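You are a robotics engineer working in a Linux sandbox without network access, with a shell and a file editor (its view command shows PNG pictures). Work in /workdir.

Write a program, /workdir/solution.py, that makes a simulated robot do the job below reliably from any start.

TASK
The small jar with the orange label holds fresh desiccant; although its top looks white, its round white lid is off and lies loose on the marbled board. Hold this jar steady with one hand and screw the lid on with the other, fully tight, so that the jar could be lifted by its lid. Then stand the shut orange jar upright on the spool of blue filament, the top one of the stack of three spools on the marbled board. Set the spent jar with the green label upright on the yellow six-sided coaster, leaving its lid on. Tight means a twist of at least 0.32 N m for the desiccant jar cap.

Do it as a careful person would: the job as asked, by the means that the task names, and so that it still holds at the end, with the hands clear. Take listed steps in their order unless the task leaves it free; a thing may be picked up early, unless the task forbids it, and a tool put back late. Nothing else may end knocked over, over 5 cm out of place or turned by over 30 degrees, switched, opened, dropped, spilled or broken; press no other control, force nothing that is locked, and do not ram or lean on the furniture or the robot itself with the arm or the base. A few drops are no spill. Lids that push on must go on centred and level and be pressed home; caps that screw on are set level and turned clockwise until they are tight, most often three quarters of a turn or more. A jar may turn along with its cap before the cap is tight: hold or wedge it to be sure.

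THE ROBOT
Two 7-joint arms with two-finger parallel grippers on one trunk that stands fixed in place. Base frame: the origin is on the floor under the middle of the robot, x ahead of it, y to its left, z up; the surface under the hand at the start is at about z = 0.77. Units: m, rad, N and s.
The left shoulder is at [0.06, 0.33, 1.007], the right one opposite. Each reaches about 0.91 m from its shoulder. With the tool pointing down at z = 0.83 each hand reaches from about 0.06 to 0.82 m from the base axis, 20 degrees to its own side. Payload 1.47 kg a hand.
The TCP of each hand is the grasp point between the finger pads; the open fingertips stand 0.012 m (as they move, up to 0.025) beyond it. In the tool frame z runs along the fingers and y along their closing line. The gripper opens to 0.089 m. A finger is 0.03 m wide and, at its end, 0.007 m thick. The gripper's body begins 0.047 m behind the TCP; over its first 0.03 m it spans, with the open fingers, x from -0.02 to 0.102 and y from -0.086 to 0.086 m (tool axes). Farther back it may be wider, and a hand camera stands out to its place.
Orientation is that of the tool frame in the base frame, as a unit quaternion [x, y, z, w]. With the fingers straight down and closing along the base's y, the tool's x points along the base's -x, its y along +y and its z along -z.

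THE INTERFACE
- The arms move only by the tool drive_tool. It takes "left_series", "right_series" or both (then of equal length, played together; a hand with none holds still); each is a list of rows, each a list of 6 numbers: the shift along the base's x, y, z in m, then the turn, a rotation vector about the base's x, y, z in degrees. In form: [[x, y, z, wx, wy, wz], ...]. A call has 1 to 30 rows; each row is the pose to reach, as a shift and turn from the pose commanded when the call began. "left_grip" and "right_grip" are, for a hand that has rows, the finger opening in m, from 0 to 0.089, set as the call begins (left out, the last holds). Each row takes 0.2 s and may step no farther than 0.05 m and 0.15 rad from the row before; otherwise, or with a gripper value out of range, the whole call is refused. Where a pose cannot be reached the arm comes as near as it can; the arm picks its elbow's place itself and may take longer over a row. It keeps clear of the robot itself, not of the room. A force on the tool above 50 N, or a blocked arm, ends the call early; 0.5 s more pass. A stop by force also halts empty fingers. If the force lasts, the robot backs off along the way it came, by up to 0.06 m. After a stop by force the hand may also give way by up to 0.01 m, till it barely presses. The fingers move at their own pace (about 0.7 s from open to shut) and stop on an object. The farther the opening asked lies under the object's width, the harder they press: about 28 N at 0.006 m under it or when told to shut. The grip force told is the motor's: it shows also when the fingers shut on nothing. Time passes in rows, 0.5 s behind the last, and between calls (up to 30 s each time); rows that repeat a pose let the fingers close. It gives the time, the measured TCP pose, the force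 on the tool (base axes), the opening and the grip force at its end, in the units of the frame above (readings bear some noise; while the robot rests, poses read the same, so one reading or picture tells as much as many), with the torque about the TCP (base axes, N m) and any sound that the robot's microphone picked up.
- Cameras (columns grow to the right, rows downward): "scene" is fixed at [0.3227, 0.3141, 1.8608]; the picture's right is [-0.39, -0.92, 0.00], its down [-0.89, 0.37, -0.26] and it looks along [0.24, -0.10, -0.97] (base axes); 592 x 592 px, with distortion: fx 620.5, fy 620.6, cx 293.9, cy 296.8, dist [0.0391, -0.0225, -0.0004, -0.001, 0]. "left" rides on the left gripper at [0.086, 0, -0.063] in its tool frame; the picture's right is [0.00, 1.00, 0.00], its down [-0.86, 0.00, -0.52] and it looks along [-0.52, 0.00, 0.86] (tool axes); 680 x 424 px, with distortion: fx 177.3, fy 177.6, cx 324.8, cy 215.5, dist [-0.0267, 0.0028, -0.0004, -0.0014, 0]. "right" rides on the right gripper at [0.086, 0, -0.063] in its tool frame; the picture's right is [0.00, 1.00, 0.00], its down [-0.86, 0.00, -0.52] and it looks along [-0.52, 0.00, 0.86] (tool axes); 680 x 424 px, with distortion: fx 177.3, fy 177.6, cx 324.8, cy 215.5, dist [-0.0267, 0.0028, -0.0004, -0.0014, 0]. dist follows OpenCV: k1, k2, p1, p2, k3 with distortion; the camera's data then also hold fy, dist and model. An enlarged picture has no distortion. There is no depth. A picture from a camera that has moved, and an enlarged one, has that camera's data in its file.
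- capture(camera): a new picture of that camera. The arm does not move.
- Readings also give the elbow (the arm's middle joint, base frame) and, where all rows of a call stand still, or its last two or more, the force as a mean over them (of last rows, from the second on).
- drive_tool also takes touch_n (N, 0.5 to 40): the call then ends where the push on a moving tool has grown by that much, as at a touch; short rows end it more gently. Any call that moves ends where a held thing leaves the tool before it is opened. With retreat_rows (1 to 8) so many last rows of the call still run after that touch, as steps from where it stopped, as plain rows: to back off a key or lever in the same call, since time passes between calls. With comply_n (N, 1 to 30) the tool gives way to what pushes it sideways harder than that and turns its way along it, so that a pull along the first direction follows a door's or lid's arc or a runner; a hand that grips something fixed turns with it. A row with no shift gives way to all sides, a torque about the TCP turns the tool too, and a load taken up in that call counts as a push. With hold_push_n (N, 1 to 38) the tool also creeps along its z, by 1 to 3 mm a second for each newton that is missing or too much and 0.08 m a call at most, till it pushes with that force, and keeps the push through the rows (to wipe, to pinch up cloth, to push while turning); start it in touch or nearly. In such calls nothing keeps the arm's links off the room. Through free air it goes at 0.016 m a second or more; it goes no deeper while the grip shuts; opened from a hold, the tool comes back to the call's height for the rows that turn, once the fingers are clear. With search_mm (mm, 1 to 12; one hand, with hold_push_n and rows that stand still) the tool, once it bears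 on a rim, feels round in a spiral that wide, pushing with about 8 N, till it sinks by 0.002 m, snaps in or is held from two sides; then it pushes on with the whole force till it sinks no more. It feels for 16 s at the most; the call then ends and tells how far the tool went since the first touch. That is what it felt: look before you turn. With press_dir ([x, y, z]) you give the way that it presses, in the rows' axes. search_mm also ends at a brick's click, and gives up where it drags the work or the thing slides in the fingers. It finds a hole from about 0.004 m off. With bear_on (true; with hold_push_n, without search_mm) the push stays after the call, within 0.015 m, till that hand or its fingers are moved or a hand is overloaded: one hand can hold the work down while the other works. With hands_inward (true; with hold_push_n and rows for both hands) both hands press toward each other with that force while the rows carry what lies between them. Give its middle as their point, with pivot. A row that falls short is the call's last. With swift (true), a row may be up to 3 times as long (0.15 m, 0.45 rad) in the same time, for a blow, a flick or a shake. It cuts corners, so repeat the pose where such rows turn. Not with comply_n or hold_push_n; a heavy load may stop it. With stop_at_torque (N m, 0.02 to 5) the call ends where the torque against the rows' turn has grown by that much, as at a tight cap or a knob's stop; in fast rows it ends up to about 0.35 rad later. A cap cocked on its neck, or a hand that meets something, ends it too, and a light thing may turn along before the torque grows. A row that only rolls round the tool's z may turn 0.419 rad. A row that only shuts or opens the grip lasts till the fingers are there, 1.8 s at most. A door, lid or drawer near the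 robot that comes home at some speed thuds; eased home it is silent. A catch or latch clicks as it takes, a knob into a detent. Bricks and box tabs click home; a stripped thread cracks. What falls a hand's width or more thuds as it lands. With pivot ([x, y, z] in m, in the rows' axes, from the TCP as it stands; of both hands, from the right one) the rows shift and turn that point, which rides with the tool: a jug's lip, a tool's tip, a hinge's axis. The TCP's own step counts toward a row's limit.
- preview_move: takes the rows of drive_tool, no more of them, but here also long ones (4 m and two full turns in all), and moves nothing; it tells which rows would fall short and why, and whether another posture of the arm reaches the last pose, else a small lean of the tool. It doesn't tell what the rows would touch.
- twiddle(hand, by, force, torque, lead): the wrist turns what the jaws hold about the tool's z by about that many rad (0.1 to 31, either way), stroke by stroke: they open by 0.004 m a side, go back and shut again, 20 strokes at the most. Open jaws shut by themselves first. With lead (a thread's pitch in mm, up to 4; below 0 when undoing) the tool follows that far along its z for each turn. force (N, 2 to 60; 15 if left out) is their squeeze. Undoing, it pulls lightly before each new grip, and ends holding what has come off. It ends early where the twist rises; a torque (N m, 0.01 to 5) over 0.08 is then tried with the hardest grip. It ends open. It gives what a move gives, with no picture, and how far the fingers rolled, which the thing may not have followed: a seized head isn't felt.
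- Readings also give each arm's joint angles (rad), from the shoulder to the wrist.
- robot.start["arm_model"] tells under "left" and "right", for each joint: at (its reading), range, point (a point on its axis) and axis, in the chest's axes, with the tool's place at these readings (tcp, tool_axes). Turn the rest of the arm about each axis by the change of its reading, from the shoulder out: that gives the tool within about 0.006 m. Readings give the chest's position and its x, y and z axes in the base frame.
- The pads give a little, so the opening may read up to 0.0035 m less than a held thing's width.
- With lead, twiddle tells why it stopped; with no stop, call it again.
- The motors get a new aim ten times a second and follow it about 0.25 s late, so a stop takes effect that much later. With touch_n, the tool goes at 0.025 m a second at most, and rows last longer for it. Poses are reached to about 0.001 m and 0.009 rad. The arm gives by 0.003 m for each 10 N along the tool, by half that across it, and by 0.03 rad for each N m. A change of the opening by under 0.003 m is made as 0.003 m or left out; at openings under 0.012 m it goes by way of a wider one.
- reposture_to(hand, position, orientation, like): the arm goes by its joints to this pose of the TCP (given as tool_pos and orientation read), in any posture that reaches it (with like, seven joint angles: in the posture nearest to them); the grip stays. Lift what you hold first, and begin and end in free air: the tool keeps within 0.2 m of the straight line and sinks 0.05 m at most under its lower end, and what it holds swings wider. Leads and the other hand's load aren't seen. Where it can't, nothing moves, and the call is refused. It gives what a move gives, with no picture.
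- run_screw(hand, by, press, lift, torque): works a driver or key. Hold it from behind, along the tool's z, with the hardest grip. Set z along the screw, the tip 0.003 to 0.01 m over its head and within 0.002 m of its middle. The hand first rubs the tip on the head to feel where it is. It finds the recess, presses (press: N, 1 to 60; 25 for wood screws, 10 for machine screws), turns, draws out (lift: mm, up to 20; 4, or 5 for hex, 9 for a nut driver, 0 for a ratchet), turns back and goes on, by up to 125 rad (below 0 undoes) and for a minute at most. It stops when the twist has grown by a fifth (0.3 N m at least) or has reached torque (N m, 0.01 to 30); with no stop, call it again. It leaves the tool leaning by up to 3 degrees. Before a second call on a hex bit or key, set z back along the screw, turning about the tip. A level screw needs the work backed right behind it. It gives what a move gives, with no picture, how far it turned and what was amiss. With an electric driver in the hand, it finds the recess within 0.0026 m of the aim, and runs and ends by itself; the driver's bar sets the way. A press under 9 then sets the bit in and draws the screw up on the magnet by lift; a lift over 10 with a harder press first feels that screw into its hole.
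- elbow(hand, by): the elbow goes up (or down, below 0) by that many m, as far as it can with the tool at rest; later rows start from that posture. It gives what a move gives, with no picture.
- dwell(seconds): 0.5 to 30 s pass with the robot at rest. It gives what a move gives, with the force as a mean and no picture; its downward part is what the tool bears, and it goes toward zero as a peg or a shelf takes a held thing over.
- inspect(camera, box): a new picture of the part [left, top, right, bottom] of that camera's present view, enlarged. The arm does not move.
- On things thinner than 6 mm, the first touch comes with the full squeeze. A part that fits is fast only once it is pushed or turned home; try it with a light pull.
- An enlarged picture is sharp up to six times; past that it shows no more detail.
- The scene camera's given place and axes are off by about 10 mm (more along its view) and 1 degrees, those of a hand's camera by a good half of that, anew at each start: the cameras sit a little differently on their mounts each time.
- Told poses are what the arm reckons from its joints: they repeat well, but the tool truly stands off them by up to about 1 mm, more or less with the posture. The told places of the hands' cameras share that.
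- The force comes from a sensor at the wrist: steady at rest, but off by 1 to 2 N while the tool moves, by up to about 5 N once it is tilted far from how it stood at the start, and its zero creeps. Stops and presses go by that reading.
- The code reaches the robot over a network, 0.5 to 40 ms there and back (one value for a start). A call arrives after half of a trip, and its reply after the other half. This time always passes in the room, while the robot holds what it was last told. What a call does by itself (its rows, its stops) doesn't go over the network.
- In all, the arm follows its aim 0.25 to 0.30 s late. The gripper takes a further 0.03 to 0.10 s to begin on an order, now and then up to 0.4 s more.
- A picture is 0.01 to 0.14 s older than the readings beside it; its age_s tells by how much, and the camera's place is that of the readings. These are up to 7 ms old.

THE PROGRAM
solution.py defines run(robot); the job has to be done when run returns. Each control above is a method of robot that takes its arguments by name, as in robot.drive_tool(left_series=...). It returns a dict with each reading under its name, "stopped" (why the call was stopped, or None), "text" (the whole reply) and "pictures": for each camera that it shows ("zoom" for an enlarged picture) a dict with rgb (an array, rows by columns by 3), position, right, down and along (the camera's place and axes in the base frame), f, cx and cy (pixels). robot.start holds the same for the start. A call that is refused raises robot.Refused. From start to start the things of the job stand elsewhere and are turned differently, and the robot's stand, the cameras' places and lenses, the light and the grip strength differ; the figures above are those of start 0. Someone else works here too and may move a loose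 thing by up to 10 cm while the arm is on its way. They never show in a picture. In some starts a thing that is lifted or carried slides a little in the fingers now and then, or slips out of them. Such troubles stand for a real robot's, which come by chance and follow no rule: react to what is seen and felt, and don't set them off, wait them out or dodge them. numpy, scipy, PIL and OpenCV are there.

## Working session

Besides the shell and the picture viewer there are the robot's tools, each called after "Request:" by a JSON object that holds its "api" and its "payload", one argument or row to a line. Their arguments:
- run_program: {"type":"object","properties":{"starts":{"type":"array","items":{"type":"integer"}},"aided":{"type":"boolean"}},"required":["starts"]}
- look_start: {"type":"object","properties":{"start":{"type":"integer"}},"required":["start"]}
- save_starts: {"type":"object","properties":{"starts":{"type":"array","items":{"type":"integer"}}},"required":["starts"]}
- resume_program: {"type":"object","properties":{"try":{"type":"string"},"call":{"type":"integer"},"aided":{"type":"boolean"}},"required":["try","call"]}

Start 0 reads:
t: 0.0
left_tool_pos: [0.401, 0.527, 1.2087]
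left_orientation: [0.0, 1.0, 0.0, 0.001]
left_wrist_force: [0.0, 0.0, 0.0]
left_ft_torque: [0.0, 0.0, 0.0]
left_gripper_width: 0.0888
left_finger_force: 0.0
left_joint angles: [-0.846, -0.185, 0.269, 1.525, 0.051, 1.792, 2.571]
left_elbow: [0.068, 0.318, 1.304]
right_tool_pos: [0.3912, 0.0187, 1.1539]
right_orientation: [0.0, 1.0, 0.0, 0.0]
right_wrist_force: [0.0, 0.0, 0.0]
right_ft_torque: [0.0, 0.0, 0.0]
right_gripper_width: 0.0888
right_finger_force: 0.1
right_joint angles: [0.71, 0.059, 0.106, 1.433, -0.007, 1.649, -2.325]
right_elbow: [0.109, -0.28, 1.296]
chest position: [-0.0, 0.0001, 1.007]
chest axes: [[1.0, -0.0002, 0.0], [0.0002, 1.0, 0.0], [0.0, 0.0, 1.0]]
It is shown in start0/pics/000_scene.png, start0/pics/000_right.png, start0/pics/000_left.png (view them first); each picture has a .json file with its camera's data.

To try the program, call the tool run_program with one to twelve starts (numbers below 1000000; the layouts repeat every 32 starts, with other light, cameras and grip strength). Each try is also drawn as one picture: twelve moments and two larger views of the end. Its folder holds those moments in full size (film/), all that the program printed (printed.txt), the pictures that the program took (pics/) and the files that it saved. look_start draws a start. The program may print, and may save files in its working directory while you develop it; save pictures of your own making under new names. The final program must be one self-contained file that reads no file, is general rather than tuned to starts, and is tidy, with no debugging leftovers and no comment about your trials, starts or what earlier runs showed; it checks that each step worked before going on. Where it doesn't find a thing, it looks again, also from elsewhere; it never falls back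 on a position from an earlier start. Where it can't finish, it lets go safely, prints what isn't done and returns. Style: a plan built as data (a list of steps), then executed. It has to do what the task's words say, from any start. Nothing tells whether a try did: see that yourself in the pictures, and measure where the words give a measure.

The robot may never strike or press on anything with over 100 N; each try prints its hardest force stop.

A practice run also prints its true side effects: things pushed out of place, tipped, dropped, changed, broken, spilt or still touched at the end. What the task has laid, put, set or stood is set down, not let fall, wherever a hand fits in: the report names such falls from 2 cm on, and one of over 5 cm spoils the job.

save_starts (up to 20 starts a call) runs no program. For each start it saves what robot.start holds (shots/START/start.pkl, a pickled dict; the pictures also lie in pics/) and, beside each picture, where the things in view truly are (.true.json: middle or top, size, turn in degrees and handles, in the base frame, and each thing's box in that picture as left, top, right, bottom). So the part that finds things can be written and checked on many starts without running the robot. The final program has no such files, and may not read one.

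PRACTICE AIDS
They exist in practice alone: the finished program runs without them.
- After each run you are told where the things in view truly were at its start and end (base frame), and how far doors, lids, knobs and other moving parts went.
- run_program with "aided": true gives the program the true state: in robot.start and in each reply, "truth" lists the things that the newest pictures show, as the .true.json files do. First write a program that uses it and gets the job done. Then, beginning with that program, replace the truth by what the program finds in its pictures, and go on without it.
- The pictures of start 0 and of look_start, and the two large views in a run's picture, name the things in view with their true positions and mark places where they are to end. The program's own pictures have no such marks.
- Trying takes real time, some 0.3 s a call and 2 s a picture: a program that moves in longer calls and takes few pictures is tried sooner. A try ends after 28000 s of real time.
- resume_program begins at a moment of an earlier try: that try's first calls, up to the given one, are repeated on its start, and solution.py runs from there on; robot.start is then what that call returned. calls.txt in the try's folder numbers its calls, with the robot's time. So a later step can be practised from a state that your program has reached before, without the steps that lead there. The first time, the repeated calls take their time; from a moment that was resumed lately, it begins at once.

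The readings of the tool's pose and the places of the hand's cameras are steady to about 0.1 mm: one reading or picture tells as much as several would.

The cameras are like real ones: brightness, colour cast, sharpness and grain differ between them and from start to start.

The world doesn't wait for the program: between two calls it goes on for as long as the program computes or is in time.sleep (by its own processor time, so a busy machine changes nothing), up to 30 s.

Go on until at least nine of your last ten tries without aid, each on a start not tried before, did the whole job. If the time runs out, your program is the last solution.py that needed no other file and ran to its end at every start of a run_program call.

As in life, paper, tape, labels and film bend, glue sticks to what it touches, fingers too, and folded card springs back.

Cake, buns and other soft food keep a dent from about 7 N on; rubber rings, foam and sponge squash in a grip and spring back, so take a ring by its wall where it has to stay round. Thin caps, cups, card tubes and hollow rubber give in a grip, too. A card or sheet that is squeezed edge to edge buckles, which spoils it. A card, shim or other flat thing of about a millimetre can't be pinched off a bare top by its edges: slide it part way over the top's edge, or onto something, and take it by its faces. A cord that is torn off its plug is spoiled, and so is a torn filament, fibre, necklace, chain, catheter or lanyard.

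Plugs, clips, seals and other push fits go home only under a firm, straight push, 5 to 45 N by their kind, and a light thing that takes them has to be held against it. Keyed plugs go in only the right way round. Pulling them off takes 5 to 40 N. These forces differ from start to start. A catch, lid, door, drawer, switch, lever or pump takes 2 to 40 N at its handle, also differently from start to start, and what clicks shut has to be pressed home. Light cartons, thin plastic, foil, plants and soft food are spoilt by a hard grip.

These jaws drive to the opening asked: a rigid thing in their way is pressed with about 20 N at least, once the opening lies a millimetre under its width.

```bash
cd /workdir; ls -laR . | head -50; cat start0/pics/*.json; nproc; free -g; python3 -c "import cv2, scipy, numpy; print(cv2.__version__, scipy.__version__, numpy.__version__)"
```

```text
.:
total 16
drwxr-xr-x  4 agent agent 4096 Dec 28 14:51 .
drwxr-xr-x 22 root  root  4096 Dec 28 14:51 ..
drwxr-xr-x  2 agent agent 4096 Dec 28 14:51 pics
drwxr-xr-x  3 agent agent 4096 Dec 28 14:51 start0

./pics:
total 8
drwxr-xr-x 2 agent agent 4096 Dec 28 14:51 .
drwxr-xr-x 4 agent agent 4096 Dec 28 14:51 ..

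./start0:
total 12
drwxr-xr-x 3 agent agent 4096 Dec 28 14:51 .
drwxr-xr-x 4 agent agent 4096 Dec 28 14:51 ..
drwxr-xr-x 2 agent agent 4096 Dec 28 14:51 pics

./start0/pics:
total 1408
drwxr-xr-x 2 agent agent   4096 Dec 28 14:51 .
drwxr-xr-x 3 agent agent   4096 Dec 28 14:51 ..
-rw-r--r-- 1 agent agent    274 Jan  1  1970 000_left.json
-rw-r--r-- 1 agent agent 464270 Jan  1  1970 000_left.png
-rw-r--r-- 1 agent agent    275 Jan  1  1970 000_right.json
-rw-r--r-- 1 agent agent 425541 Jan  1  1970 000_right.png
-rw-r--r-- 1 agent agent    278 Jan  1  1970 000_scene.json
-rw-r--r-- 1 agent agent 524324 Jan  1  1970 000_scene.png
{"position": [0.3143, 0.5269, 1.272], "right": [0.0009, 1.0, 0.0003], "down": [0.8553, -0.001, 0.5182], "along": [0.5182, -0.0002, -0.8553], "f": 177.3, "cx": 324.8, "cy": 215.5, "fy": 177.6, "dist": [-0.0267, 0.0028, -0.0004, -0.0014, 0], "model": "radial", "age_s": 0.023}{"position": [0.305, 0.0188, 1.2179], "right": [0.0016, 1.0, 0.0002], "down": [0.8557, -0.0015, 0.5174], "along": [0.5174, -0.0006, -0.8557], "f": 177.3, "cx": 324.8, "cy": 215.5, "fy": 177.6, "dist": [-0.0267, 0.0028, -0.0004, -0.0014, 0], "model": "radial", "age_s": 0.043}{"position": [0.3227, 0.3141, 1.8608], "right": [-0.3871, -0.9221, 0.0], "down": [-0.8905, 0.3738, -0.2593], "along": [0.2391, -0.1004, -0.9658], "f": 620.5, "cx": 293.9, "cy": 296.8, "fy": 620.6, "dist": [0.0391, -0.0225, -0.0004, -0.001, 0], "model": "radial", "age_s": 0.023}2
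               total        used        free      shared  buff/cache   available
Mem:               3           0           3           0           0           3
Swap:              0           0           0
4.12.0 1.16.1 2.3.5
```

View /workdir/start0/pics/000_scene.png

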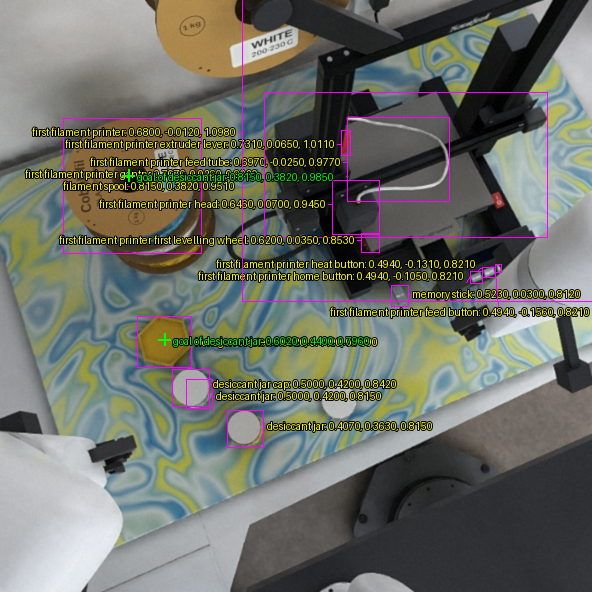

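View /workdir/start0/pics/000_right.png

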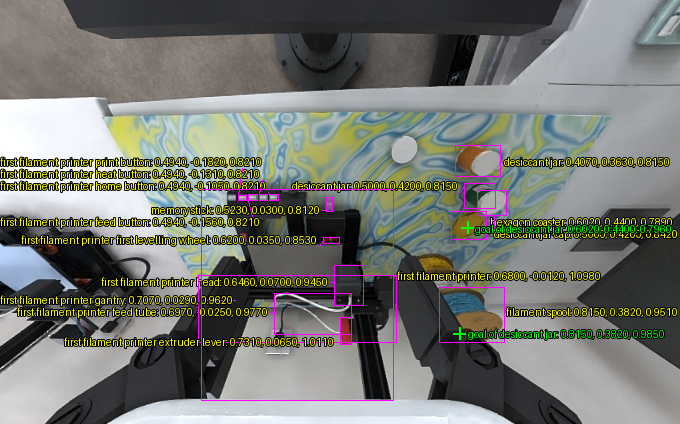

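View /workdir/start0/pics/000_left.png

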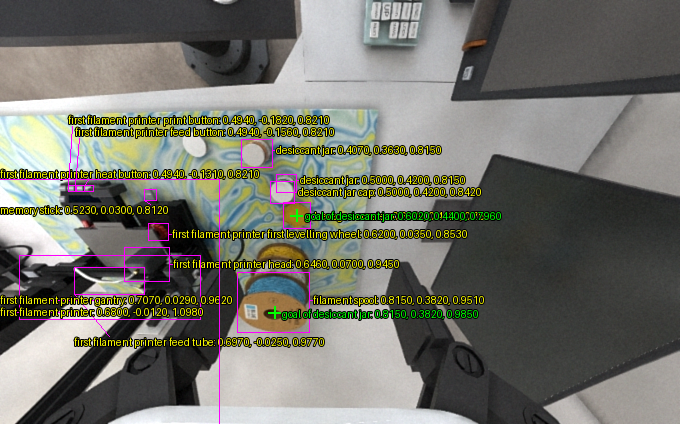

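Request:
{"api": "save_starts", "payload": {
  "starts": [0,1,2,3,4,5,6,7,8,9,10,11,12,13,14,15,16,17,18,19]
}}

```text
shots/0: start.pkl, pics/000_scene.true.json, pics/000_right.true.json, pics/000_left.true.json
shots/1: start.pkl, pics/000_scene.true.json, pics/000_right.true.json, pics/000_left.true.json
shots/2: start.pkl, pics/000_scene.true.json, pics/000_right.true.json, pics/000_left.true.json
shots/3: start.pkl, pics/000_scene.true.json, pics/000_right.true.json, pics/000_left.true.json
shots/4: start.pkl, pics/000_scene.true.json, pics/000_right.true.json, pics/000_left.true.json
shots/5: start.pkl, pics/000_scene.true.json, pics/000_right.true.json, pics/000_left.true.json
shots/6: start.pkl, pics/000_scene.true.json, pics/000_right.true.json, pics/000_left.true.json
shots/7: start.pkl, pics/000_scene.true.json, pics/000_right.true.json, pics/000_left.true.json
shots/8: start.pkl, pics/000_scene.true.json, pics/000_right.true.json, pics/000_left.true.json
shots/9: start.pkl, pics/000_scene.true.json, pics/000_right.true.json, pics/000_left.true.json
shots/10: start.pkl, pics/000_scene.true.json, pics/000_right.true.json, pics/000_left.true.json
shots/11: start.pkl, pics/000_scene.true.json, pics/000_right.true.json, pics/000_left.true.json
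shots/12: start.pkl, pics/000_scene.true.json, pics/000_right.true.json, pics/000_left.true.json
shots/13: start.pkl, pics/000_scene.true.json, pics/000_right.true.json, pics/000_left.true.json
shots/14: start.pkl, pics/000_scene.true.json, pics/000_right.true.json, pics/000_left.true.json
shots/15: start.pkl, pics/000_scene.true.json, pics/000_right.true.json, pics/000_left.true.json
shots/16: start.pkl, pics/000_scene.true.json, pics/000_right.true.json, pics/000_left.true.json
shots/17: start.pkl, pics/000_scene.true.json, pics/000_right.true.json, pics/000_left.true.json
shots/18: start.pkl, pics/000_scene.true.json, pics/000_right.true.json, pics/000_left.true.json
shots/19: start.pkl, pics/000_scene.true.json, pics/000_right.true.json, pics/000_left.true.json
```

```bash
cd /workdir; ls -R shots/0; cat shots/0/pics/000_scene.true.json; echo; python3 -c "
import pickle
s=pickle.load(open('shots/0/start.pkl','rb'))
for k,v in s.items():
    if k=='pictures':
        for c,p in v.items(): print(c,{a:(b if a!='rgb' else b.shape) for a,b in p.items()})
    else: print(k,repr(v))
"
```

```text
shots/0:
pics
start.pkl

shots/0/pics:
000_left.json
000_left.png
000_left.true.json
000_right.json
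000_right.png
000_right.true.json
000_scene.json
000_scene.png
000_scene.true.json
{"time_s": 0.0, "things": [{"name": "desiccant jar", "centre": [0.407, 0.363, 0.815], "size": [0.058, 0.055, 0.059], "yaw": -139.0, "tilt": 0, "foot_top_z": [0.786, 0.845], "box": [227, 410, 263, 447]}, {"name": "filament spool", "centre": [0.815, 0.382, 0.951], "size": [0.2, 0.197, 0.066], "yaw": -10.0, "tilt": 0, "foot_top_z": [0.918, 0.984], "box": [63, 118, 201, 253]}, {"name": "desiccant jar", "centre": [0.5, 0.42, 0.815], "size": [0.058, 0.055, 0.059], "yaw": -90.0, "tilt": 0, "foot_top_z": [0.786, 0.845], "box": [186, 379, 212, 408]}, {"name": "hexagon coaster", "centre": [0.602, 0.44, 0.789], "size": [0.09, 0.09, 0.007], "yaw": 85.0, "tilt": 0, "foot_top_z": [0.786, 0.793], "box": [137, 316, 191, 367]}, {"name": "first filament printer head", "centre": [0.646, 0.07, 0.945], "handles": [[0.623, 0.072, 0.953]], "moves": "slides", "axis": [0.0, -1.0, 0.0], "now": 0.0, "shut_open": [0.0, 0.235], "box": [332, 180, 379, 234]}, {"name": "first filament printer feed tube", "centre": [0.697, -0.025, 0.977], "corners": [[0.78, 0.057, 0.993], [0.647, 0.072, 0.985], [0.631, -0.064, 0.989], [0.741, -0.081, 0.939]], "top_z": 1.021, "box": [347, 117, 449, 201]}, {"name": "memory stick", "centre": [0.523, 0.03, 0.812], "size": [0.018, 0.046, 0.009], "yaw": 90.0, "tilt": 3, "foot_top_z": [0.806, 0.818], "box": [391, 285, 408, 306]}, {"name": "first filament printer home button", "centre": [0.494, -0.105, 0.821], "handles": [[0.493, -0.105, 0.824]], "moves": "slides", "axis": [0.5, 0.0, -0.87], "now": -0.0, "shut_open": [0.0, 0.003], "box": [470, 271, 482, 283]}, {"name": "first filament printer gantry", "centre": [0.707, 0.029, 0.962], "moves": "slides", "axis": [0.0, 0.0, 1.0], "now": -0.0004, "shut_open":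 [-0.012, 0.2], "box": [264, 92, 547, 237]}, {"name": "first filament printer extruder lever", "centre": [0.731, 0.065, 1.011], "handles": [[0.731, 0.065, 1.027]], "moves": "turns", "axis": [1.0, 0.0, 0.0], "pivot": [0.731, 0.065, 0.987], "now": 0.0, "shut_open": [0.0, 40.0], "box": [341, 130, 350, 155]}, {"name": "first filament printer first levelling wheel", "centre": [0.62, 0.035, 0.853], "handles": [[0.62, 0.035, 0.854]], "moves": "turns", "axis": [0.0, 0.0, 1.0], "pivot": [0.62, 0.035, 0.854], "now": 0.0, "shut_open": [-90.0, 90.0], "box": [361, 233, 379, 252]}, {"name": "first filament printer heat button", "centre": [0.494, -0.131, 0.821], "handles": [[0.493, -0.131, 0.824]], "moves": "slides", "axis": [0.5, 0.0, -0.87], "now": -0.0, "shut_open": [0.0, 0.003], "box": [482, 267, 495, 277]}, {"name": "first filament printer feed button", "centre": [0.494, -0.156, 0.821], "handles": [[0.493, -0.156, 0.824]], "moves": "slides", "axis": [0.5, 0.0, -0.87], "now": -0.0, "shut_open": [0.0, 0.003], "box": [495, 264, 501, 272]}, {"name": "desiccant jar cap", "centre": [0.5, 0.42, 0.842], "size": [0.058, 0.058, 0.012], "yaw": -90.0, "tilt": 0, "foot_top_z": [0.836, 0.848], "box": [172, 369, 209, 406]}, {"name": "first filament printer", "centre": [0.68, -0.012, 1.098], "size": [0.439, 0.42, 0.624], "yaw": -90.0, "tilt": 0, "foot_top_z": [0.786, 1.41], "box": [242, -7, 594, 301]}, {"name": "first filament printer print button", "centre": [0.494, -0.182, 0.821], "handles": [[0.493, -0.182, 0.824]], "moves": "slides", "axis": [0.5, 0.0, -0.87], "now": -0.0, "shut_open": [0.0, 0.003]}]}
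stopped None
text 't: 0.0\nleft_tool_pos: [0.401, 0.527, 1.2087]\nleft_orientation: [0.0, 1.0, 0.0, 0.001]\nleft_wrist_force: [0.0, 0.0, 0.0]\nleft_ft_torque: [0.0, 0.0, 0.0]\nleft_gripper_width: 0.0888\nleft_finger_force: 0.0\nleft_joint angles: [-0.846, -0.185, 0.269, 1.525, 0.051, 1.792, 2.571]\nleft_elbow: [0.068, 0.318, 1.304]\nright_tool_pos: [0.3912, 0.0187, 1.1539]\nright_orientation: [0.0, 1.0, 0.0, 0.0]\nright_wrist_force: [0.0, 0.0, 0.0]\nright_ft_torque: [0.0, 0.0, 0.0]\nright_gripper_width: 0.0888\nright_finger_force: 0.1\nright_joint angles: [0.71, 0.059, 0.106, 1.433, -0.007, 1.649, -2.325]\nright_elbow: [0.109, -0.28, 1.296]\nchest position: [-0.0, 0.0001, 1.007]\nchest axes: [[1.0, -0.0002, 0.0], [0.0002, 1.0, 0.0], [0.0, 0.0, 1.0]]'
t 0.0
left_tool_pos [0.401, 0.527, 1.2087]
left_orientation [0.0, 1.0, 0.0, 0.001]
left_wrist_force [0.0, 0.0, 0.0]
left_ft_torque [0.0, 0.0, 0.0]
left_gripper_width 0.0888
left_finger_force 0.0
left_joint angles [-0.846, -0.185, 0.269, 1.525, 0.051, 1.792, 2.571]
left_elbow [0.068, 0.318, 1.304]
right_tool_pos [0.3912, 0.0187, 1.1539]
right_orientation [0.0, 1.0, 0.0, 0.0]
right_wrist_force [0.0, 0.0, 0.0]
right_ft_torque [0.0, 0.0, 0.0]
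right_gripper_width 0.0888
right_finger_force 0.1
right_joint angles [0.71, 0.059, 0.106, 1.433, -0.007, 1.649, -2.325]
right_elbow [0.109, -0.28, 1.296]
chest position [-0.0, 0.0001, 1.007]
chest axes [[1.0, -0.0002, 0.0], [0.0002, 1.0, 0.0], [0.0, 0.0, 1.0]]
scene {'position': array([0.3227, 0.3141, 1.8608]), 'right': array([-0.3871, -0.9221,  0.    ]), 'down': array([-0.8905,  0.3738, -0.2593]), 'along': array([ 0.2391, -0.1004, -0.9658]), 'f': 620.5, 'cx': 293.9, 'cy': 296.8, 'fy': 620.6, 'dist': array([ 0.0391, -0.0225, -0.0004, -0.001 ,  0.    ]), 'model': 'radial', 'age_s': 0.023, 'rgb': (592, 592, 3)}
right {'position': array([0.305 , 0.0188, 1.2179]), 'right': array([1.6e-03, 1.0e+00, 2.0e-04]), 'down': array([ 0.8557, -0.0015,  0.5174]), 'along': array([ 5.174e-01, -6.000e-04, -8.557e-01]), 'f': 177.3, 'cx': 324.8, 'cy': 215.5, 'fy': 177.6, 'dist': array([-0.0267,  0.0028, -0.0004, -0.0014,  0.    ]), 'model': 'radial', 'age_s': 0.043, 'rgb': (424, 680, 3)}
left {'position': array([0.3143, 0.5269, 1.272 ]), 'right': array([9.e-04, 1.e+00, 3.e-04]), 'down': array([ 0.8553, -0.001 ,  0.5182]), 'along': array([ 5.182e-01, -2.000e-04, -8.553e-01]), 'f': 177.3, 'cx': 324.8, 'cy': 215.5, 'fy': 177.6, 'dist': array([-0.0267,  0.0028, -0.0004, -0.0014,  0.    ]), 'model': 'radial', 'age_s': 0.023, 'rgb': (424, 680, 3)}
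arm_model {'left': {'at': [-0.84683, -0.18431, 0.2693, 1.52594, 0.05009, 1.7921, 2.57087], 'range': [[-3.05433, 3.05433], [-2.02458, 2.05949], [-3.05433, 3.05433], [-0.05236, 3.15905], [-3.05433, 3.05433], [-1.65806, 3.10669], [-3.05433, 3.05433]], 'point': [[0.06, 0.33, 0.0], [0.06, 0.33, 0.0], [0.0244, 0.2898, 0.288], [0.0678, 0.3178, 0.2973], [0.3367, 0.4858, 0.4484], [0.3367, 0.4858, 0.4484], [0.4007, 0.5269, 0.3514]], 'axis': [[0.0, 0.0, -1.0], [-0.7492, 0.6623, 0.0], [0.1214, 0.1374, -0.9831], [-0.549, 0.8344, 0.0488], [-0.8207, -0.5271, -0.2206], [-0.5404, 0.8414, 0.0], [-0.001, -0.0006, 1.0]], 'slides': [False, False, False, False, False, False, False], 'tcp': [0.4009, 0.527, 0.2016], 'tool_axes': [[-1.0, -0.0001, -0.001], [-0.0001, 1.0, 0.0006], [0.001, 0.0006, -1.0]]}, 'right': {'at': [0.71035, 0.05952, 0.10664, 1.43222, -0.00628, 1.65003, -2.32495], 'range': [[-3.05433, 3.05433], [-2.02458, 2.05949], [-3.05433, 3.05433], [-0.05236, 3.15905], [-3.05433, 3.05433], [-1.65806, 3.10669], [-3.05433, 3.05433]], 'point': [[0.06, -0.33, 0.0], [0.06, -0.33, 0.0], [0.0732, -0.3186, 0.2925], [0.1091, -0.2804, 0.2894], [0.3391, -0.0365, 0.3938], [0.3391, -0.0365, 0.3938], [0.3911, 0.0189, 0.2968]], 'axis': [[0.0, 0.0, 1.0], [-0.652, 0.7582, 0.0], [0.0451, 0.0388, 0.9982], [-0.7289, 0.6845, 0.0063], [0.6828, 0.7263, 0.0794], [-0.7286, 0.6849, 0.0], [0.0002, 0.0002, -1.0]], 'slides': [False, False, False, False, False, False, False], 'tcp': [0.3912, 0.019, 0.147], 'tool_axes': [[-1.0, 0.0003, -0.0002], [0.0003, 1.0, 0.0002], [0.0002, 0.0002, -1.0]]}}
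```

Request:
{"api": "save_starts", "payload": {
  "starts": [20,21,22,23,24,25,26,27,28,29,30,31]
}}

```text
shots/20: start.pkl, pics/000_scene.true.json, pics/000_right.true.json, pics/000_left.true.json
shots/21: start.pkl, pics/000_scene.true.json, pics/000_right.true.json, pics/000_left.true.json
shots/22: start.pkl, pics/000_scene.true.json, pics/000_right.true.json, pics/000_left.true.json
shots/23: start.pkl, pics/000_scene.true.json, pics/000_right.true.json, pics/000_left.true.json
shots/24: start.pkl, pics/000_scene.true.json, pics/000_right.true.json, pics/000_left.true.json
shots/25: start.pkl, pics/000_scene.true.json, pics/000_right.true.json, pics/000_left.true.json
shots/26: start.pkl, pics/000_scene.true.json, pics/000_right.true.json, pics/000_left.true.json
shots/27: start.pkl, pics/000_scene.true.json, pics/000_right.true.json, pics/000_left.true.json
shots/28: start.pkl, pics/000_scene.true.json, pics/000_right.true.json, pics/000_left.true.json
shots/29: start.pkl, pics/000_scene.true.json, pics/000_right.true.json, pics/000_left.true.json
shots/30: start.pkl, pics/000_scene.true.json, pics/000_right.true.json, pics/000_left.true.json
shots/31: start.pkl, pics/000_scene.true.json, pics/000_right.true.json, pics/000_left.true.json
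```

```bash
cd /workdir; cat > show_truth.py <<'E'
import json,pickle,sys,glob
for i in range(32):
    s=pickle.load(open(f'shots/{i}/start.pkl','rb'))
    th={}
    for c in ['scene','left','right']:
        for t in json.load(open(f'shots/{i}/pics/000_{c}.true.json'))['things']:
            th[(t['name'],tuple(t['centre']))]=t
    print(i,'L',s['left_tool_pos'],'R',s['right_tool_pos'],'cam',s['pictures']['scene']['position'],s['pictures']['scene']['along'], s['chest position'])
    for k,t in sorted(th.items()):
        if 'first filament printer ' in k[0] or 'memory' in k[0]: continue
        print('    ',t['name'],t['centre'],t.get('size'),t.get('yaw'),t.get('foot_top_z'))
E
python3 show_truth.py
```

```text
0 L [0.401, 0.527, 1.2087] R [0.3912, 0.0187, 1.1539] cam [0.3227 0.3141 1.8608] [ 0.2391 -0.1004 -0.9658] [-0.0, 0.0001, 1.007]
     desiccant jar [0.407, 0.363, 0.815] [0.058, 0.055, 0.059] -139.0 [0.786, 0.845]
     desiccant jar [0.5, 0.42, 0.815] [0.058, 0.055, 0.059] -90.0 [0.786, 0.845]
     desiccant jar cap [0.5, 0.42, 0.842] [0.058, 0.058, 0.012] -90.0 [0.836, 0.848]
     filament spool [0.815, 0.382, 0.951] [0.2, 0.197, 0.066] -10.0 [0.918, 0.984]
     first filament printer [0.68, -0.012, 1.098] [0.439, 0.42, 0.624] -90.0 [0.786, 1.41]
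     hexagon coaster [0.602, 0.44, 0.789] [0.09, 0.09, 0.007] 85.0 [0.786, 0.793]
1 L [0.4212, 0.5149, 1.1727] R [0.3179, 0.0366, 1.1974] cam [0.7976 0.0886 1.8562] [-0.2771  0.1825 -0.9434] [-0.0001, -0.0001, 1.0071]
     desiccant jar [0.37, 0.282, 0.815] [0.058, 0.055, 0.059] -114.0 [0.786, 0.845]
     desiccant jar [0.5, 0.42, 0.815] [0.058, 0.055, 0.059] -90.0 [0.786, 0.845]
     desiccant jar cap [0.39, 0.2, 0.792] [0.058, 0.058, 0.012] -90.0 [0.786, 0.798]
     desiccant jar cap [0.5, 0.42, 0.842] [0.058, 0.058, 0.012] -90.0 [0.836, 0.848]
     desktop computer power button [0.26, 0.776, 0.891] None None None
     filament spool [0.815, 0.382, 0.951] [0.2, 0.197, 0.066] -10.0 [0.918, 0.984]
     hexagon coaster [0.481, 0.591, 0.789] [0.09, 0.09, 0.007] -140.0 [0.786, 0.793]
2 L [0.255, 0.3863, 1.2361] R [0.3918, 0.008, 1.1592] cam [0.7805 0.3472 1.8577] [-0.2697 -0.0604 -0.961 ] [-0.0, -0.0, 1.0072]
     desiccant jar [0.404, 0.291, 0.815] [0.058, 0.055, 0.059] 38.0 [0.786, 0.845]
     desiccant jar [0.5, 0.42, 0.815] [0.058, 0.055, 0.059] -90.0 [0.786, 0.845]
     filament spool [0.815, 0.382, 0.951] [0.2, 0.197, 0.066] -10.0 [0.918, 0.984]
     first filament printer [0.68, -0.012, 1.098] [0.439, 0.42, 0.624] -90.0 [0.786, 1.41]
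     hexagon coaster [0.392, 0.462, 0.789] [0.09, 0.09, 0.007] 68.0 [0.786, 0.793]
3 L [0.3264, 0.4354, 1.232] R [0.3206, 0.0081, 1.2346] cam [0.6651 0.3292 1.905 ] [-0.1466 -0.0314 -0.9887] [0.0, -0.0002, 1.0071]
     desiccant jar [0.415, 0.329, 0.815] [0.058, 0.055, 0.059] 84.0 [0.786, 0.845]
     desiccant jar [0.5, 0.42, 0.815] [0.058, 0.055, 0.059] -90.0 [0.786, 0.845]
     desiccant jar cap [0.5, 0.42, 0.842] [0.058, 0.058, 0.012] -90.0 [0.836, 0.848]
     filament spool [0.815, 0.382, 0.951] [0.2, 0.197, 0.066] -10.0 [0.918, 0.984]
     hexagon coaster [0.442, 0.546, 0.789] [0.09, 0.09, 0.007] 97.0 [0.786, 0.793]
4 L [0.3232, 0.4107, 1.1784] R [0.3175, 0.0433, 1.2138] cam [0.6042 0.4986 1.8452] [-0.0747 -0.3131 -0.9468] [0.0001, 0.0, 1.007]
     desiccant jar [0.361, 0.31, 0.815] [0.058, 0.055, 0.059] -105.0 [0.786, 0.845]
     desiccant jar [0.5, 0.42, 0.815] [0.058, 0.055, 0.059] -90.0 [0.786, 0.845]
     desiccant jar cap [0.39, 0.2, 0.792] [0.058, 0.058, 0.012] -90.0 [0.786, 0.798]
     desiccant jar cap [0.5, 0.42, 0.842] [0.058, 0.058, 0.012] -90.0 [0.836, 0.848]
     filament spool [0.815, 0.382, 0.951] [0.2, 0.197, 0.066] -10.0 [0.918, 0.984]
     hexagon coaster [0.604, 0.364, 0.789] [0.09, 0.09, 0.007] 79.0 [0.786, 0.793]
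5 L [0.2674, 0.2857, 1.2117] R [0.385, 0.0697, 1.1274] cam [0.645  0.337  1.9311] [-0.0685 -0.0436 -0.9967] [-0.0001, -0.0, 1.007]
     desiccant jar [0.415, 0.302, 0.815] [0.058, 0.055, 0.059] 70.0 [0.786, 0.845]
     desiccant jar [0.5, 0.42, 0.815] [0.058, 0.055, 0.059] -90.0 [0.786, 0.845]
     desiccant jar cap [0.39, 0.2, 0.792] [0.058, 0.058, 0.012] -90.0 [0.786, 0.798]
     filament spool [0.815, 0.382, 0.951] [0.2, 0.197, 0.066] -10.0 [0.918, 0.984]
     first filament printer [0.68, -0.012, 1.098] [0.439, 0.42, 0.624] -90.0 [0.786, 1.41]
     hexagon coaster [0.475, 0.573, 0.789] [0.09, 0.09, 0.007] 153.0 [0.786, 0.793]
6 L [0.3298, 0.3634, 1.1805] R [0.3913, 0.0167, 1.1275] cam [0.8481 0.422  2.2307] [-0.251  -0.0778 -0.9648] [-0.0, -0.0002, 1.0069]
     desiccant jar [0.407, 0.388, 0.815] [0.058, 0.055, 0.059] 23.0 [0.786, 0.845]
     desiccant jar [0.5, 0.42, 0.815] [0.058, 0.055, 0.059] -90.0 [0.786, 0.845]
     desiccant jar cap [0.39, 0.2, 0.792] [0.058, 0.058, 0.012] -90.0 [0.786, 0.798]
     filament spool [0.815, 0.382, 0.951] [0.2, 0.197, 0.066] -10.0 [0.918, 0.984]
     first filament printer [0.68, -0.012, 1.098] [0.439, 0.42, 0.624] -90.0 [0.786, 1.41]
     hexagon coaster [0.486, 0.549, 0.789] [0.09, 0.09, 0.007] -151.0 [0.786, 0.793]
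7 L [0.3889, 0.4868, 1.2327] R [0.3917, 0.0099, 1.1536] cam [0.6472 0.2555 1.889 ] [-0.1567  0.034  -0.9871] [-0.0, 0.0001, 1.0072]
     desiccant jar [0.325, 0.437, 0.815] [0.058, 0.055, 0.059] 74.0 [0.786, 0.845]
     desiccant jar [0.45, 0.47, 0.815] [0.058, 0.055, 0.059] -90.0 [0.786, 0.845]
     filament spool [0.765, 0.432, 0.951] [0.2, 0.197, 0.066] -10.0 [0.918, 0.984]
     first filament printer [0.63, 0.038, 1.098] [0.439, 0.42, 0.624] -90.0 [0.786, 1.41]
     hexagon coaster [0.436, 0.613, 0.789] [0.09, 0.09, 0.007] -81.0 [0.786, 0.793]
8 L [0.2545, 0.3866, 1.2548] R [0.3192, 0.0257, 1.2004] cam [0.8197 0.389  1.8699] [-0.3058 -0.079  -0.9488] [-0.0, 0.0001, 1.0071]
     desiccant jar [0.418, 0.377, 0.815] [0.058, 0.055, 0.059] -157.0 [0.786, 0.845]
     desiccant jar [0.5, 0.42, 0.815] [0.058, 0.055, 0.059] -90.0 [0.786, 0.845]
     desiccant jar cap [0.39, 0.2, 0.792] [0.058, 0.058, 0.012] -90.0 [0.786, 0.798]
     filament spool [0.815, 0.382, 0.951] [0.2, 0.197, 0.066] -10.0 [0.918, 0.984]
     hexagon coaster [0.479, 0.524, 0.789] [0.09, 0.09, 0.007] 159.0 [0.786, 0.793]
9 L [0.3679, 0.4403, 1.1712] R [0.3165, 0.0539, 1.1706] cam [0.6841 0.279  1.8879] [-0.0946 -0.0604 -0.9937] [0.0001, -0.0001, 1.007]
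     desiccant jar [0.455, 0.323, 0.815] [0.058, 0.055, 0.059] -36.0 [0.786, 0.845]
     desiccant jar [0.55, 0.42, 0.815] [0.058, 0.055, 0.059] -90.0 [0.786, 0.845]
     desiccant jar cap [0.44, 0.2, 0.792] [0.058, 0.058, 0.012] -90.0 [0.786, 0.798]
     desiccant jar cap [0.55, 0.42, 0.842] [0.058, 0.058, 0.012] -90.0 [0.836, 0.848]
     desktop computer power button [0.31, 0.776, 0.891] None None None
     filament spool [0.865, 0.382, 0.951] [0.2, 0.197, 0.066] -10.0 [0.918, 0.984]
     hexagon coaster [0.597, 0.303, 0.789] [0.09, 0.09, 0.007] -37.0 [0.786, 0.793]
     next key [0.23, 0.629, 0.791] None None None
10 L [0.3526, 0.5259, 1.171] R [0.3205, 0.004, 1.2258] cam [0.7135 0.3404 1.891 ] [-0.2704  0.0013 -0.9628] [0.0001, 0.0001, 1.007]
     desiccant jar [0.406, 0.377, 0.815] [0.058, 0.055, 0.059] -110.0 [0.786, 0.845]
     desiccant jar [0.5, 0.42, 0.815] [0.058, 0.055, 0.059] -90.0 [0.786, 0.845]
     desiccant jar cap [0.5, 0.42, 0.842] [0.058, 0.058, 0.012] -90.0 [0.836, 0.848]
     desktop computer power button [0.26, 0.776, 0.891] None None None
     down key [0.153, 0.629, 0.791] None None None
     filament spool [0.815, 0.382, 0.951] [0.2, 0.197, 0.066] -10.0 [0.918, 0.984]
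     hexagon coaster [0.585, 0.529, 0.789] [0.09, 0.09, 0.007] 9.0 [0.786, 0.793]
     lock key [0.18, 0.686, 0.791] None None None
     next key [0.18, 0.629, 0.791] None None None
     save key [0.18, 0.667, 0.791] None None None
     up key [0.153, 0.648, 0.791] None None None
11 L [0.2598, 0.3827, 1.2106] R [0.3897, 0.0403, 1.1275] cam [0.8244 0.3248 1.8516] [-0.3043 -0.0364 -0.9519] [-0.0003, 0.0, 1.007]
     desiccant jar [0.359, 0.26, 0.815] [0.058, 0.055, 0.059] -174.0 [0.786, 0.845]
     desiccant jar [0.5, 0.42, 0.815] [0.058, 0.055, 0.059] -90.0 [0.786, 0.845]
     desiccant jar cap [0.39, 0.2, 0.792] [0.058, 0.058, 0.012] -90.0 [0.786, 0.798]
     filament spool [0.815, 0.382, 0.951] [0.2, 0.197, 0.066] -10.0 [0.918, 0.984]
     first filament printer [0.68, -0.012, 1.098] [0.439, 0.42, 0.624] -90.0 [0.786, 1.41]
     hexagon coaster [0.605, 0.52, 0.789] [0.09, 0.09, 0.007] -83.0 [0.786, 0.793]
12 L [0.3815, 0.5079, 1.2085] R [0.3189, 0.027, 1.2122] cam [0.6611 0.3911 1.9066] [-0.1822 -0.0876 -0.9794] [-0.0, -0.0, 1.0069]
     desiccant jar [0.404, 0.397, 0.815] [0.058, 0.055, 0.059] 39.0 [0.786, 0.845]
     desiccant jar [0.5, 0.42, 0.815] [0.058, 0.055, 0.059] -90.0 [0.786, 0.845]
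     desiccant jar cap [0.5, 0.42, 0.842] [0.058, 0.058, 0.012] -90.0 [0.836, 0.848]
     desktop computer power button [0.26, 0.776, 0.891] None None None
     filament spool [0.815, 0.382, 0.951] [0.2, 0.197, 0.066] -10.0 [0.918, 0.984]
     hexagon coaster [0.391, 0.536, 0.789] [0.09, 0.09, 0.007] -97.0 [0.786, 0.793]
13 L [0.2958, 0.4447, 1.1655] R [0.3918, 0.0037, 1.1497] cam [0.7266 0.6014 1.8412] [-0.2055 -0.3713 -0.9055] [-0.0001, 0.0, 1.0068]
     desiccant jar [0.376, 0.382, 0.815] [0.058, 0.055, 0.059] 175.0 [0.786, 0.845]
     desiccant jar [0.5, 0.42, 0.815] [0.058, 0.055, 0.059] -90.0 [0.786, 0.845]
     desiccant jar cap [0.5, 0.42, 0.842] [0.058, 0.058, 0.012] -90.0 [0.836, 0.848]
     filament spool [0.815, 0.382, 0.951] [0.2, 0.197, 0.066] -10.0 [0.918, 0.984]
     first filament printer [0.68, -0.012, 1.098] [0.439, 0.42, 0.624] -90.0 [0.786, 1.41]
     hexagon coaster [0.561, 0.55, 0.789] [0.09, 0.09, 0.007] -121.0 [0.786, 0.793]
14 L [0.2661, 0.2875, 1.2209] R [0.3207, -0.0002, 1.241] cam [0.8236 0.5113 2.1824] [-0.2298 -0.2554 -0.9391] [0.0, 0.0, 1.0069]
     desiccant jar [0.511, 0.281, 0.815] [0.058, 0.055, 0.059] -28.0 [0.786, 0.845]
     desiccant jar [0.55, 0.42, 0.815] [0.058, 0.055, 0.059] -90.0 [0.786, 0.845]
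     filament spool [0.865, 0.382, 0.951] [0.2, 0.197, 0.066] -10.0 [0.918, 0.984]
     hexagon coaster [0.409, 0.349, 0.789] [0.09, 0.09, 0.007] -83.0 [0.786, 0.793]
15 L [0.2558, 0.3861, 1.237] R [0.3184, 0.0352, 1.2104] cam [0.7044 0.3988 1.8924] [-0.1933 -0.1146 -0.9744] [0.0001, -0.0001, 1.0072]
     desiccant jar [0.397, 0.265, 0.815] [0.058, 0.055, 0.059] -14.0 [0.786, 0.845]
     desiccant jar [0.55, 0.42, 0.815] [0.058, 0.055, 0.059] -90.0 [0.786, 0.845]
     filament spool [0.865, 0.382, 0.951] [0.2, 0.197, 0.066] -10.0 [0.918, 0.984]
     hexagon coaster [0.481, 0.535, 0.789] [0.09, 0.09, 0.007] 79.0 [0.786, 0.793]
16 L [0.2709, 0.2832, 1.2401] R [0.3182, 0.0376, 1.1767] cam [0.8151 0.4703 1.8717] [-0.3197 -0.1673 -0.9326] [0.0001, -0.0002, 1.007]
     desiccant jar [0.447, 0.331, 0.815] [0.058, 0.055, 0.059] 151.0 [0.786, 0.845]
     desiccant jar [0.5, 0.42, 0.815] [0.058, 0.055, 0.059] -90.0 [0.786, 0.845]
     desiccant jar cap [0.39, 0.2, 0.792] [0.058, 0.058, 0.012] -90.0 [0.786, 0.798]
     filament spool [0.815, 0.382, 0.951] [0.2, 0.197, 0.066] -10.0 [0.918, 0.984]
     hexagon coaster [0.466, 0.554, 0.789] [0.09, 0.09, 0.007] -173.0 [0.786, 0.793]
17 L [0.4016, 0.4416, 1.1914] R [0.3182, 0.0358, 1.1956] cam [0.8595 0.3985 1.8628] [-0.3356 -0.0689 -0.9395] [-0.0001, -0.0, 1.0071]
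     desiccant jar [0.373, 0.365, 0.815] [0.058, 0.055, 0.059] 18.0 [0.786, 0.845]
     desiccant jar [0.5, 0.42, 0.815] [0.058, 0.055, 0.059] -90.0 [0.786, 0.845]
     desiccant jar cap [0.39, 0.2, 0.792] [0.058, 0.058, 0.012] -90.0 [0.786, 0.798]
     desiccant jar cap [0.5, 0.42, 0.842] [0.058, 0.058, 0.012] -90.0 [0.836, 0.848]
     filament spool [0.815, 0.382, 0.951] [0.2, 0.197, 0.066] -10.0 [0.918, 0.984]
     hexagon coaster [0.396, 0.551, 0.789] [0.09, 0.09, 0.007] -60.0 [0.786, 0.793]
18 L [0.3411, 0.4119, 1.2421] R [0.3163, 0.0526, 1.1727] cam [0.7604 0.235  1.854 ] [-0.2608  0.0457 -0.9643] [-0.0, 0.0001, 1.007]
     desiccant jar [0.344, 0.365, 0.815] [0.058, 0.055, 0.059] -145.0 [0.786, 0.845]
     desiccant jar [0.45, 0.47, 0.815] [0.058, 0.055, 0.059] -90.0 [0.786, 0.845]
     desiccant jar cap [0.45, 0.47, 0.842] [0.058, 0.058, 0.012] -90.0 [0.836, 0.848]
     filament spool [0.765, 0.432, 0.951] [0.2, 0.197, 0.066] -10.0 [0.918, 0.984]
     first filament printer [0.63, 0.038, 1.098] [0.439, 0.42, 0.624] -90.0 [0.786, 1.41]
     hexagon coaster [0.421, 0.564, 0.789] [0.09, 0.09, 0.007] 179.0 [0.786, 0.793]
19 L [0.2897, 0.4484, 1.19] R [0.3179, 0.0415, 1.1862] cam [0.7368 0.3247 1.8709] [-0.1945 -0.0398 -0.9801] [-0.0, 0.0002, 1.0069]
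     desiccant jar [0.425, 0.272, 0.815] [0.058, 0.055, 0.059] -137.0 [0.786, 0.845]
     desiccant jar [0.55, 0.42, 0.815] [0.058, 0.055, 0.059] -90.0 [0.786, 0.845]
     desiccant jar cap [0.44, 0.2, 0.792] [0.058, 0.058, 0.012] -90.0 [0.786, 0.798]
     desiccant jar cap [0.55, 0.42, 0.842] [0.058, 0.058, 0.012] -90.0 [0.836, 0.848]
     desktop computer power button [0.31, 0.776, 0.891] None None None
     down key [0.203, 0.629, 0.791] None None None
     filament spool [0.865, 0.382, 0.951] [0.2, 0.197, 0.066] -10.0 [0.918, 0.984]
     hexagon coaster [0.427, 0.406, 0.789] [0.09, 0.09, 0.007] 3.0 [0.786, 0.793]
     next key [0.23, 0.629, 0.791] None None None
20 L [0.3234, 0.4216, 1.1946] R [0.3165, 0.0496, 1.1595] cam [0.6296 0.326  1.9285] [-0.1175 -0.0594 -0.9913] [0.0001, -0.0002, 1.0069]
     desiccant jar [0.427, 0.294, 0.815] [0.058, 0.055, 0.059] -178.0 [0.786, 0.845]
     desiccant jar [0.5, 0.42, 0.815] [0.058, 0.055, 0.059] -90.0 [0.786, 0.845]
     desiccant jar cap [0.39, 0.2, 0.792] [0.058, 0.058, 0.012] -90.0 [0.786, 0.798]
     desiccant jar cap [0.5, 0.42, 0.842] [0.058, 0.058, 0.012] -90.0 [0.836, 0.848]
     filament spool [0.815, 0.382, 0.951] [0.2, 0.197, 0.066] -10.0 [0.918, 0.984]
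     hexagon coaster [0.549, 0.575, 0.789] [0.09, 0.09, 0.007] -101.0 [0.786, 0.793]
21 L [0.3342, 0.3887, 1.2408] R [0.3174, 0.0443, 1.1496] cam [0.7056 0.3623 1.8624] [-0.1386 -0.087  -0.9865] [-0.0, 0.0002, 1.0071]
     desiccant jar [0.4, 0.34, 0.815] [0.058, 0.055, 0.059] 174.0 [0.786, 0.845]
     desiccant jar [0.55, 0.47, 0.815] [0.058, 0.055, 0.059] -90.0 [0.786, 0.845]
     desiccant jar cap [0.44, 0.25, 0.792] [0.058, 0.058, 0.012] -90.0 [0.786, 0.798]
     filament spool [0.865, 0.432, 0.951] [0.2, 0.197, 0.066] -10.0 [0.918, 0.984]
     hexagon coaster [0.601, 0.348, 0.789] [0.09, 0.09, 0.007] 110.0 [0.786, 0.793]
22 L [0.3047, 0.3843, 1.2043] R [0.3198, 0.0062, 1.2362] cam [0.804  0.5377 1.8475] [-0.2863 -0.3527 -0.8909] [0.0, 0.0001, 1.007]
     desiccant jar [0.396, 0.282, 0.815] [0.058, 0.055, 0.059] 93.0 [0.786, 0.845]
     desiccant jar [0.55, 0.42, 0.815] [0.058, 0.055, 0.059] -90.0 [0.786, 0.845]
     desiccant jar cap [0.55, 0.42, 0.842] [0.058, 0.058, 0.012] -90.0 [0.836, 0.848]
     filament spool [0.865, 0.382, 0.951] [0.2, 0.197, 0.066] -10.0 [0.918, 0.984]
     hexagon coaster [0.468, 0.531, 0.789] [0.09, 0.09, 0.007] -25.0 [0.786, 0.793]
23 L [0.3061, 0.4378, 1.168] R [0.3205, 0.0016, 1.2275] cam [0.6203 0.4051 1.8867] [-0.1176 -0.1923 -0.9743] [-0.0, 0.0, 1.007]
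     desiccant jar [0.343, 0.409, 0.815] [0.058, 0.055, 0.059] -50.0 [0.786, 0.845]
     desiccant jar [0.5, 0.47, 0.815] [0.058, 0.055, 0.059] -90.0 [0.786, 0.845]
     desiccant jar cap [0.39, 0.25, 0.792] [0.058, 0.058, 0.012] -90.0 [0.786, 0.798]
     desiccant jar cap [0.5, 0.47, 0.842] [0.058, 0.058, 0.012] -90.0 [0.836, 0.848]
     filament spool [0.815, 0.432, 0.951] [0.2, 0.197, 0.066] -10.0 [0.918, 0.984]
     hexagon coaster [0.391, 0.541, 0.789] [0.09, 0.09, 0.007] 74.0 [0.786, 0.793]
24 L [0.3259, 0.4417, 1.1816] R [0.3862, 0.0625, 1.1277] cam [0.7089 0.3779 1.88  ] [-0.0866 -0.1695 -0.9817] [0.0001, -0.0001, 1.0071]
     desiccant jar [0.499, 0.278, 0.815] [0.058, 0.055, 0.059] -104.0 [0.786, 0.845]
     desiccant jar [0.55, 0.42, 0.815] [0.058, 0.055, 0.059] -90.0 [0.786, 0.845]
     desiccant jar cap [0.44, 0.2, 0.792] [0.058, 0.058, 0.012] -90.0 [0.786, 0.798]
     desiccant jar cap [0.55, 0.42, 0.842] [0.058, 0.058, 0.012] -90.0 [0.836, 0.848]
     filament spool [0.865, 0.382, 0.951] [0.2, 0.197, 0.066] -10.0 [0.918, 0.984]
     hexagon coaster [0.609, 0.3, 0.789] [0.09, 0.09, 0.007] 148.0 [0.786, 0.793]
25 L [0.2592, 0.2935, 1.2467] R [0.3198, 0.0091, 1.244] cam [0.7261 0.2034 1.8563] [-0.2208  0.015  -0.9752] [-0.0001, 0.0001, 1.007]
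     desiccant jar [0.35, 0.358, 0.815] [0.058, 0.055, 0.059] -36.0 [0.786, 0.845]
     desiccant jar [0.5, 0.42, 0.815] [0.058, 0.055, 0.059] -90.0 [0.786, 0.845]
     filament spool [0.815, 0.382, 0.951] [0.2, 0.197, 0.066] -10.0 [0.918, 0.984]
     hexagon coaster [0.615, 0.482, 0.789] [0.09, 0.09, 0.007] -48.0 [0.786, 0.793]
26 L [0.3999, 0.4485, 1.2037] R [0.3915, 0.0108, 1.1279] cam [0.3153 0.1471 1.8422] [ 0.2455  0.1362 -0.9598] [0.0001, 0.0001, 1.007]
     desiccant jar [0.478, 0.315, 0.815] [0.058, 0.055, 0.059] -38.0 [0.786, 0.845]
     desiccant jar [0.5, 0.42, 0.815] [0.058, 0.055, 0.059] -90.0 [0.786, 0.845]
     desiccant jar cap [0.5, 0.42, 0.842] [0.058, 0.058, 0.012] -90.0 [0.836, 0.848]
     filament spool [0.815, 0.382, 0.951] [0.2, 0.197, 0.066] -10.0 [0.918, 0.984]
     first filament printer [0.68, -0.012, 1.098] [0.439, 0.42, 0.624] -90.0 [0.786, 1.41]
     hexagon coaster [0.585, 0.325, 0.789] [0.09, 0.09, 0.007] -80.0 [0.786, 0.793]
27 L [0.4359, 0.4534, 1.1914] R [0.3904, 0.024, 1.1553] cam [0.7343 0.4636 2.239 ] [-0.1904 -0.0543 -0.9802] [0.0, 0.0, 1.0072]
     desiccant jar [0.422, 0.36, 0.815] [0.058, 0.055, 0.059] -3.0 [0.786, 0.845]
     desiccant jar [0.45, 0.47, 0.815] [0.058, 0.055, 0.059] -90.0 [0.786, 0.845]
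     desiccant jar cap [0.45, 0.47, 0.842] [0.058, 0.058, 0.012] -90.0 [0.836, 0.848]
     filament spool [0.765, 0.432, 0.951] [0.2, 0.197, 0.066] -10.0 [0.918, 0.984]
     first filament printer [0.63, 0.038, 1.098] [0.439, 0.42, 0.624] -90.0 [0.786, 1.41]
     hexagon coaster [0.303, 0.585, 0.789] [0.09, 0.09, 0.007] 92.0 [0.786, 0.793]
28 L [0.3468, 0.4599, 1.1564] R [0.3158, 0.0542, 1.2081] cam [0.6725 0.217  1.8618] [-0.1436  0.0682 -0.9873] [0.0, -0.0001, 1.0069]
     desiccant jar [0.352, 0.328, 0.815] [0.058, 0.055, 0.059] -44.0 [0.786, 0.845]
     desiccant jar [0.5, 0.47, 0.815] [0.058, 0.055, 0.059] -90.0 [0.786, 0.845]
     desiccant jar cap [0.39, 0.25, 0.792] [0.058, 0.058, 0.012] -90.0 [0.786, 0.798]
     desiccant jar cap [0.5, 0.47, 0.842] [0.058, 0.058, 0.012] -90.0 [0.836, 0.848]
     filament spool [0.815, 0.432, 0.951] [0.2, 0.197, 0.066] -10.0 [0.918, 0.984]
     hexagon coaster [0.491, 0.361, 0.789] [0.09, 0.09, 0.007] -39.0 [0.786, 0.793]
29 L [0.3477, 0.5131, 1.1626] R [0.3915, 0.0119, 1.1642] cam [0.7388 0.3789 1.8915] [-0.2273 -0.0721 -0.9711] [-0.0, -0.0001, 1.0069]
     desiccant jar [0.378, 0.327, 0.815] [0.058, 0.055, 0.059] 113.0 [0.786, 0.845]
     desiccant jar [0.5, 0.42, 0.815] [0.058, 0.055, 0.059] -90.0 [0.786, 0.845]
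     desiccant jar cap [0.5, 0.42, 0.842] [0.058, 0.058, 0.012] -90.0 [0.836, 0.848]
     desktop computer power button [0.26, 0.776, 0.891] None None None
     filament spool [0.815, 0.382, 0.951] [0.2, 0.197, 0.066] -10.0 [0.918, 0.984]
     first filament printer [0.68, -0.012, 1.098] [0.439, 0.42, 0.624] -90.0 [0.786, 1.41]
     hexagon coaster [0.48, 0.553, 0.789] [0.09, 0.09, 0.007] -151.0 [0.786, 0.793]
30 L [0.3451, 0.3893, 1.2553] R [0.3151, 0.0557, 1.1787] cam [0.8305 0.4116 1.8183] [-0.348  -0.1113 -0.9309] [-0.0001, 0.0, 1.007]
     desiccant jar [0.355, 0.431, 0.815] [0.058, 0.055, 0.059] -146.0 [0.786, 0.845]
     desiccant jar [0.45, 0.47, 0.815] [0.058, 0.055, 0.059] -90.0 [0.786, 0.845]
     filament spool [0.699, 0.235, 1.379] [0.2, 0.197, 0.066] -90.0 [1.28, 1.477]
     filament spool [0.765, 0.432, 0.951] [0.2, 0.197, 0.066] -10.0 [0.918, 0.984]
     first filament printer [0.63, 0.038, 1.098] [0.439, 0.42, 0.624] -90.0 [0.786, 1.41]
     hexagon coaster [0.519, 0.353, 0.789] [0.09, 0.09, 0.007] -2.0 [0.786, 0.793]
31 L [0.2701, 0.2833, 1.246] R [0.3199, 0.02, 1.2055] cam [0.6939 0.4249 1.8658] [-0.2224 -0.1847 -0.9573] [0.0001, 0.0001, 1.0069]
     desiccant jar [0.343, 0.283, 0.815] [0.058, 0.055, 0.059] 148.0 [0.786, 0.845]
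     desiccant jar [0.5, 0.42, 0.815] [0.058, 0.055, 0.059] -90.0 [0.786, 0.845]
     filament spool [0.815, 0.382, 0.951] [0.2, 0.197, 0.066] -10.0 [0.918, 0.984]
     hexagon coaster [0.36, 0.496, 0.789] [0.09, 0.09, 0.007] -23.0 [0.786, 0.793]
```

```bash
cd /workdir; cat > mont.py <<'E'
import pickle,numpy as np,cv2,sys
def mont(ims,n):
    h=max(i.shape[0] for i in ims);w=max(i.shape[1] for i in ims)
    rows=(len(ims)+n-1)//n
    M=np.zeros((rows*h,n*w,3),np.uint8)
    for k,i in enumerate(ims):
        M[(k//n)*h:(k//n)*h+i.shape[0],(k%n)*w:(k%n)*w+i.shape[1]]=i
    return M
if __name__=='__main__':
    ims=[pickle.load(open(f'shots/{i}/start.pkl','rb'))['pictures']['scene']['rgb'] for i in range(6)]
    cv2.imwrite('m0.png',mont(ims,3)[...,::-1])
    ims=[pickle.load(open(f'shots/{i}/start.pkl','rb'))['pictures'][c]['rgb'] for i in range(3) for c in ['left','right']]
    cv2.imwrite('m1.png',mont(ims,2)[...,::-1])
E
python3 mont.py
```

```text
(no output)
```

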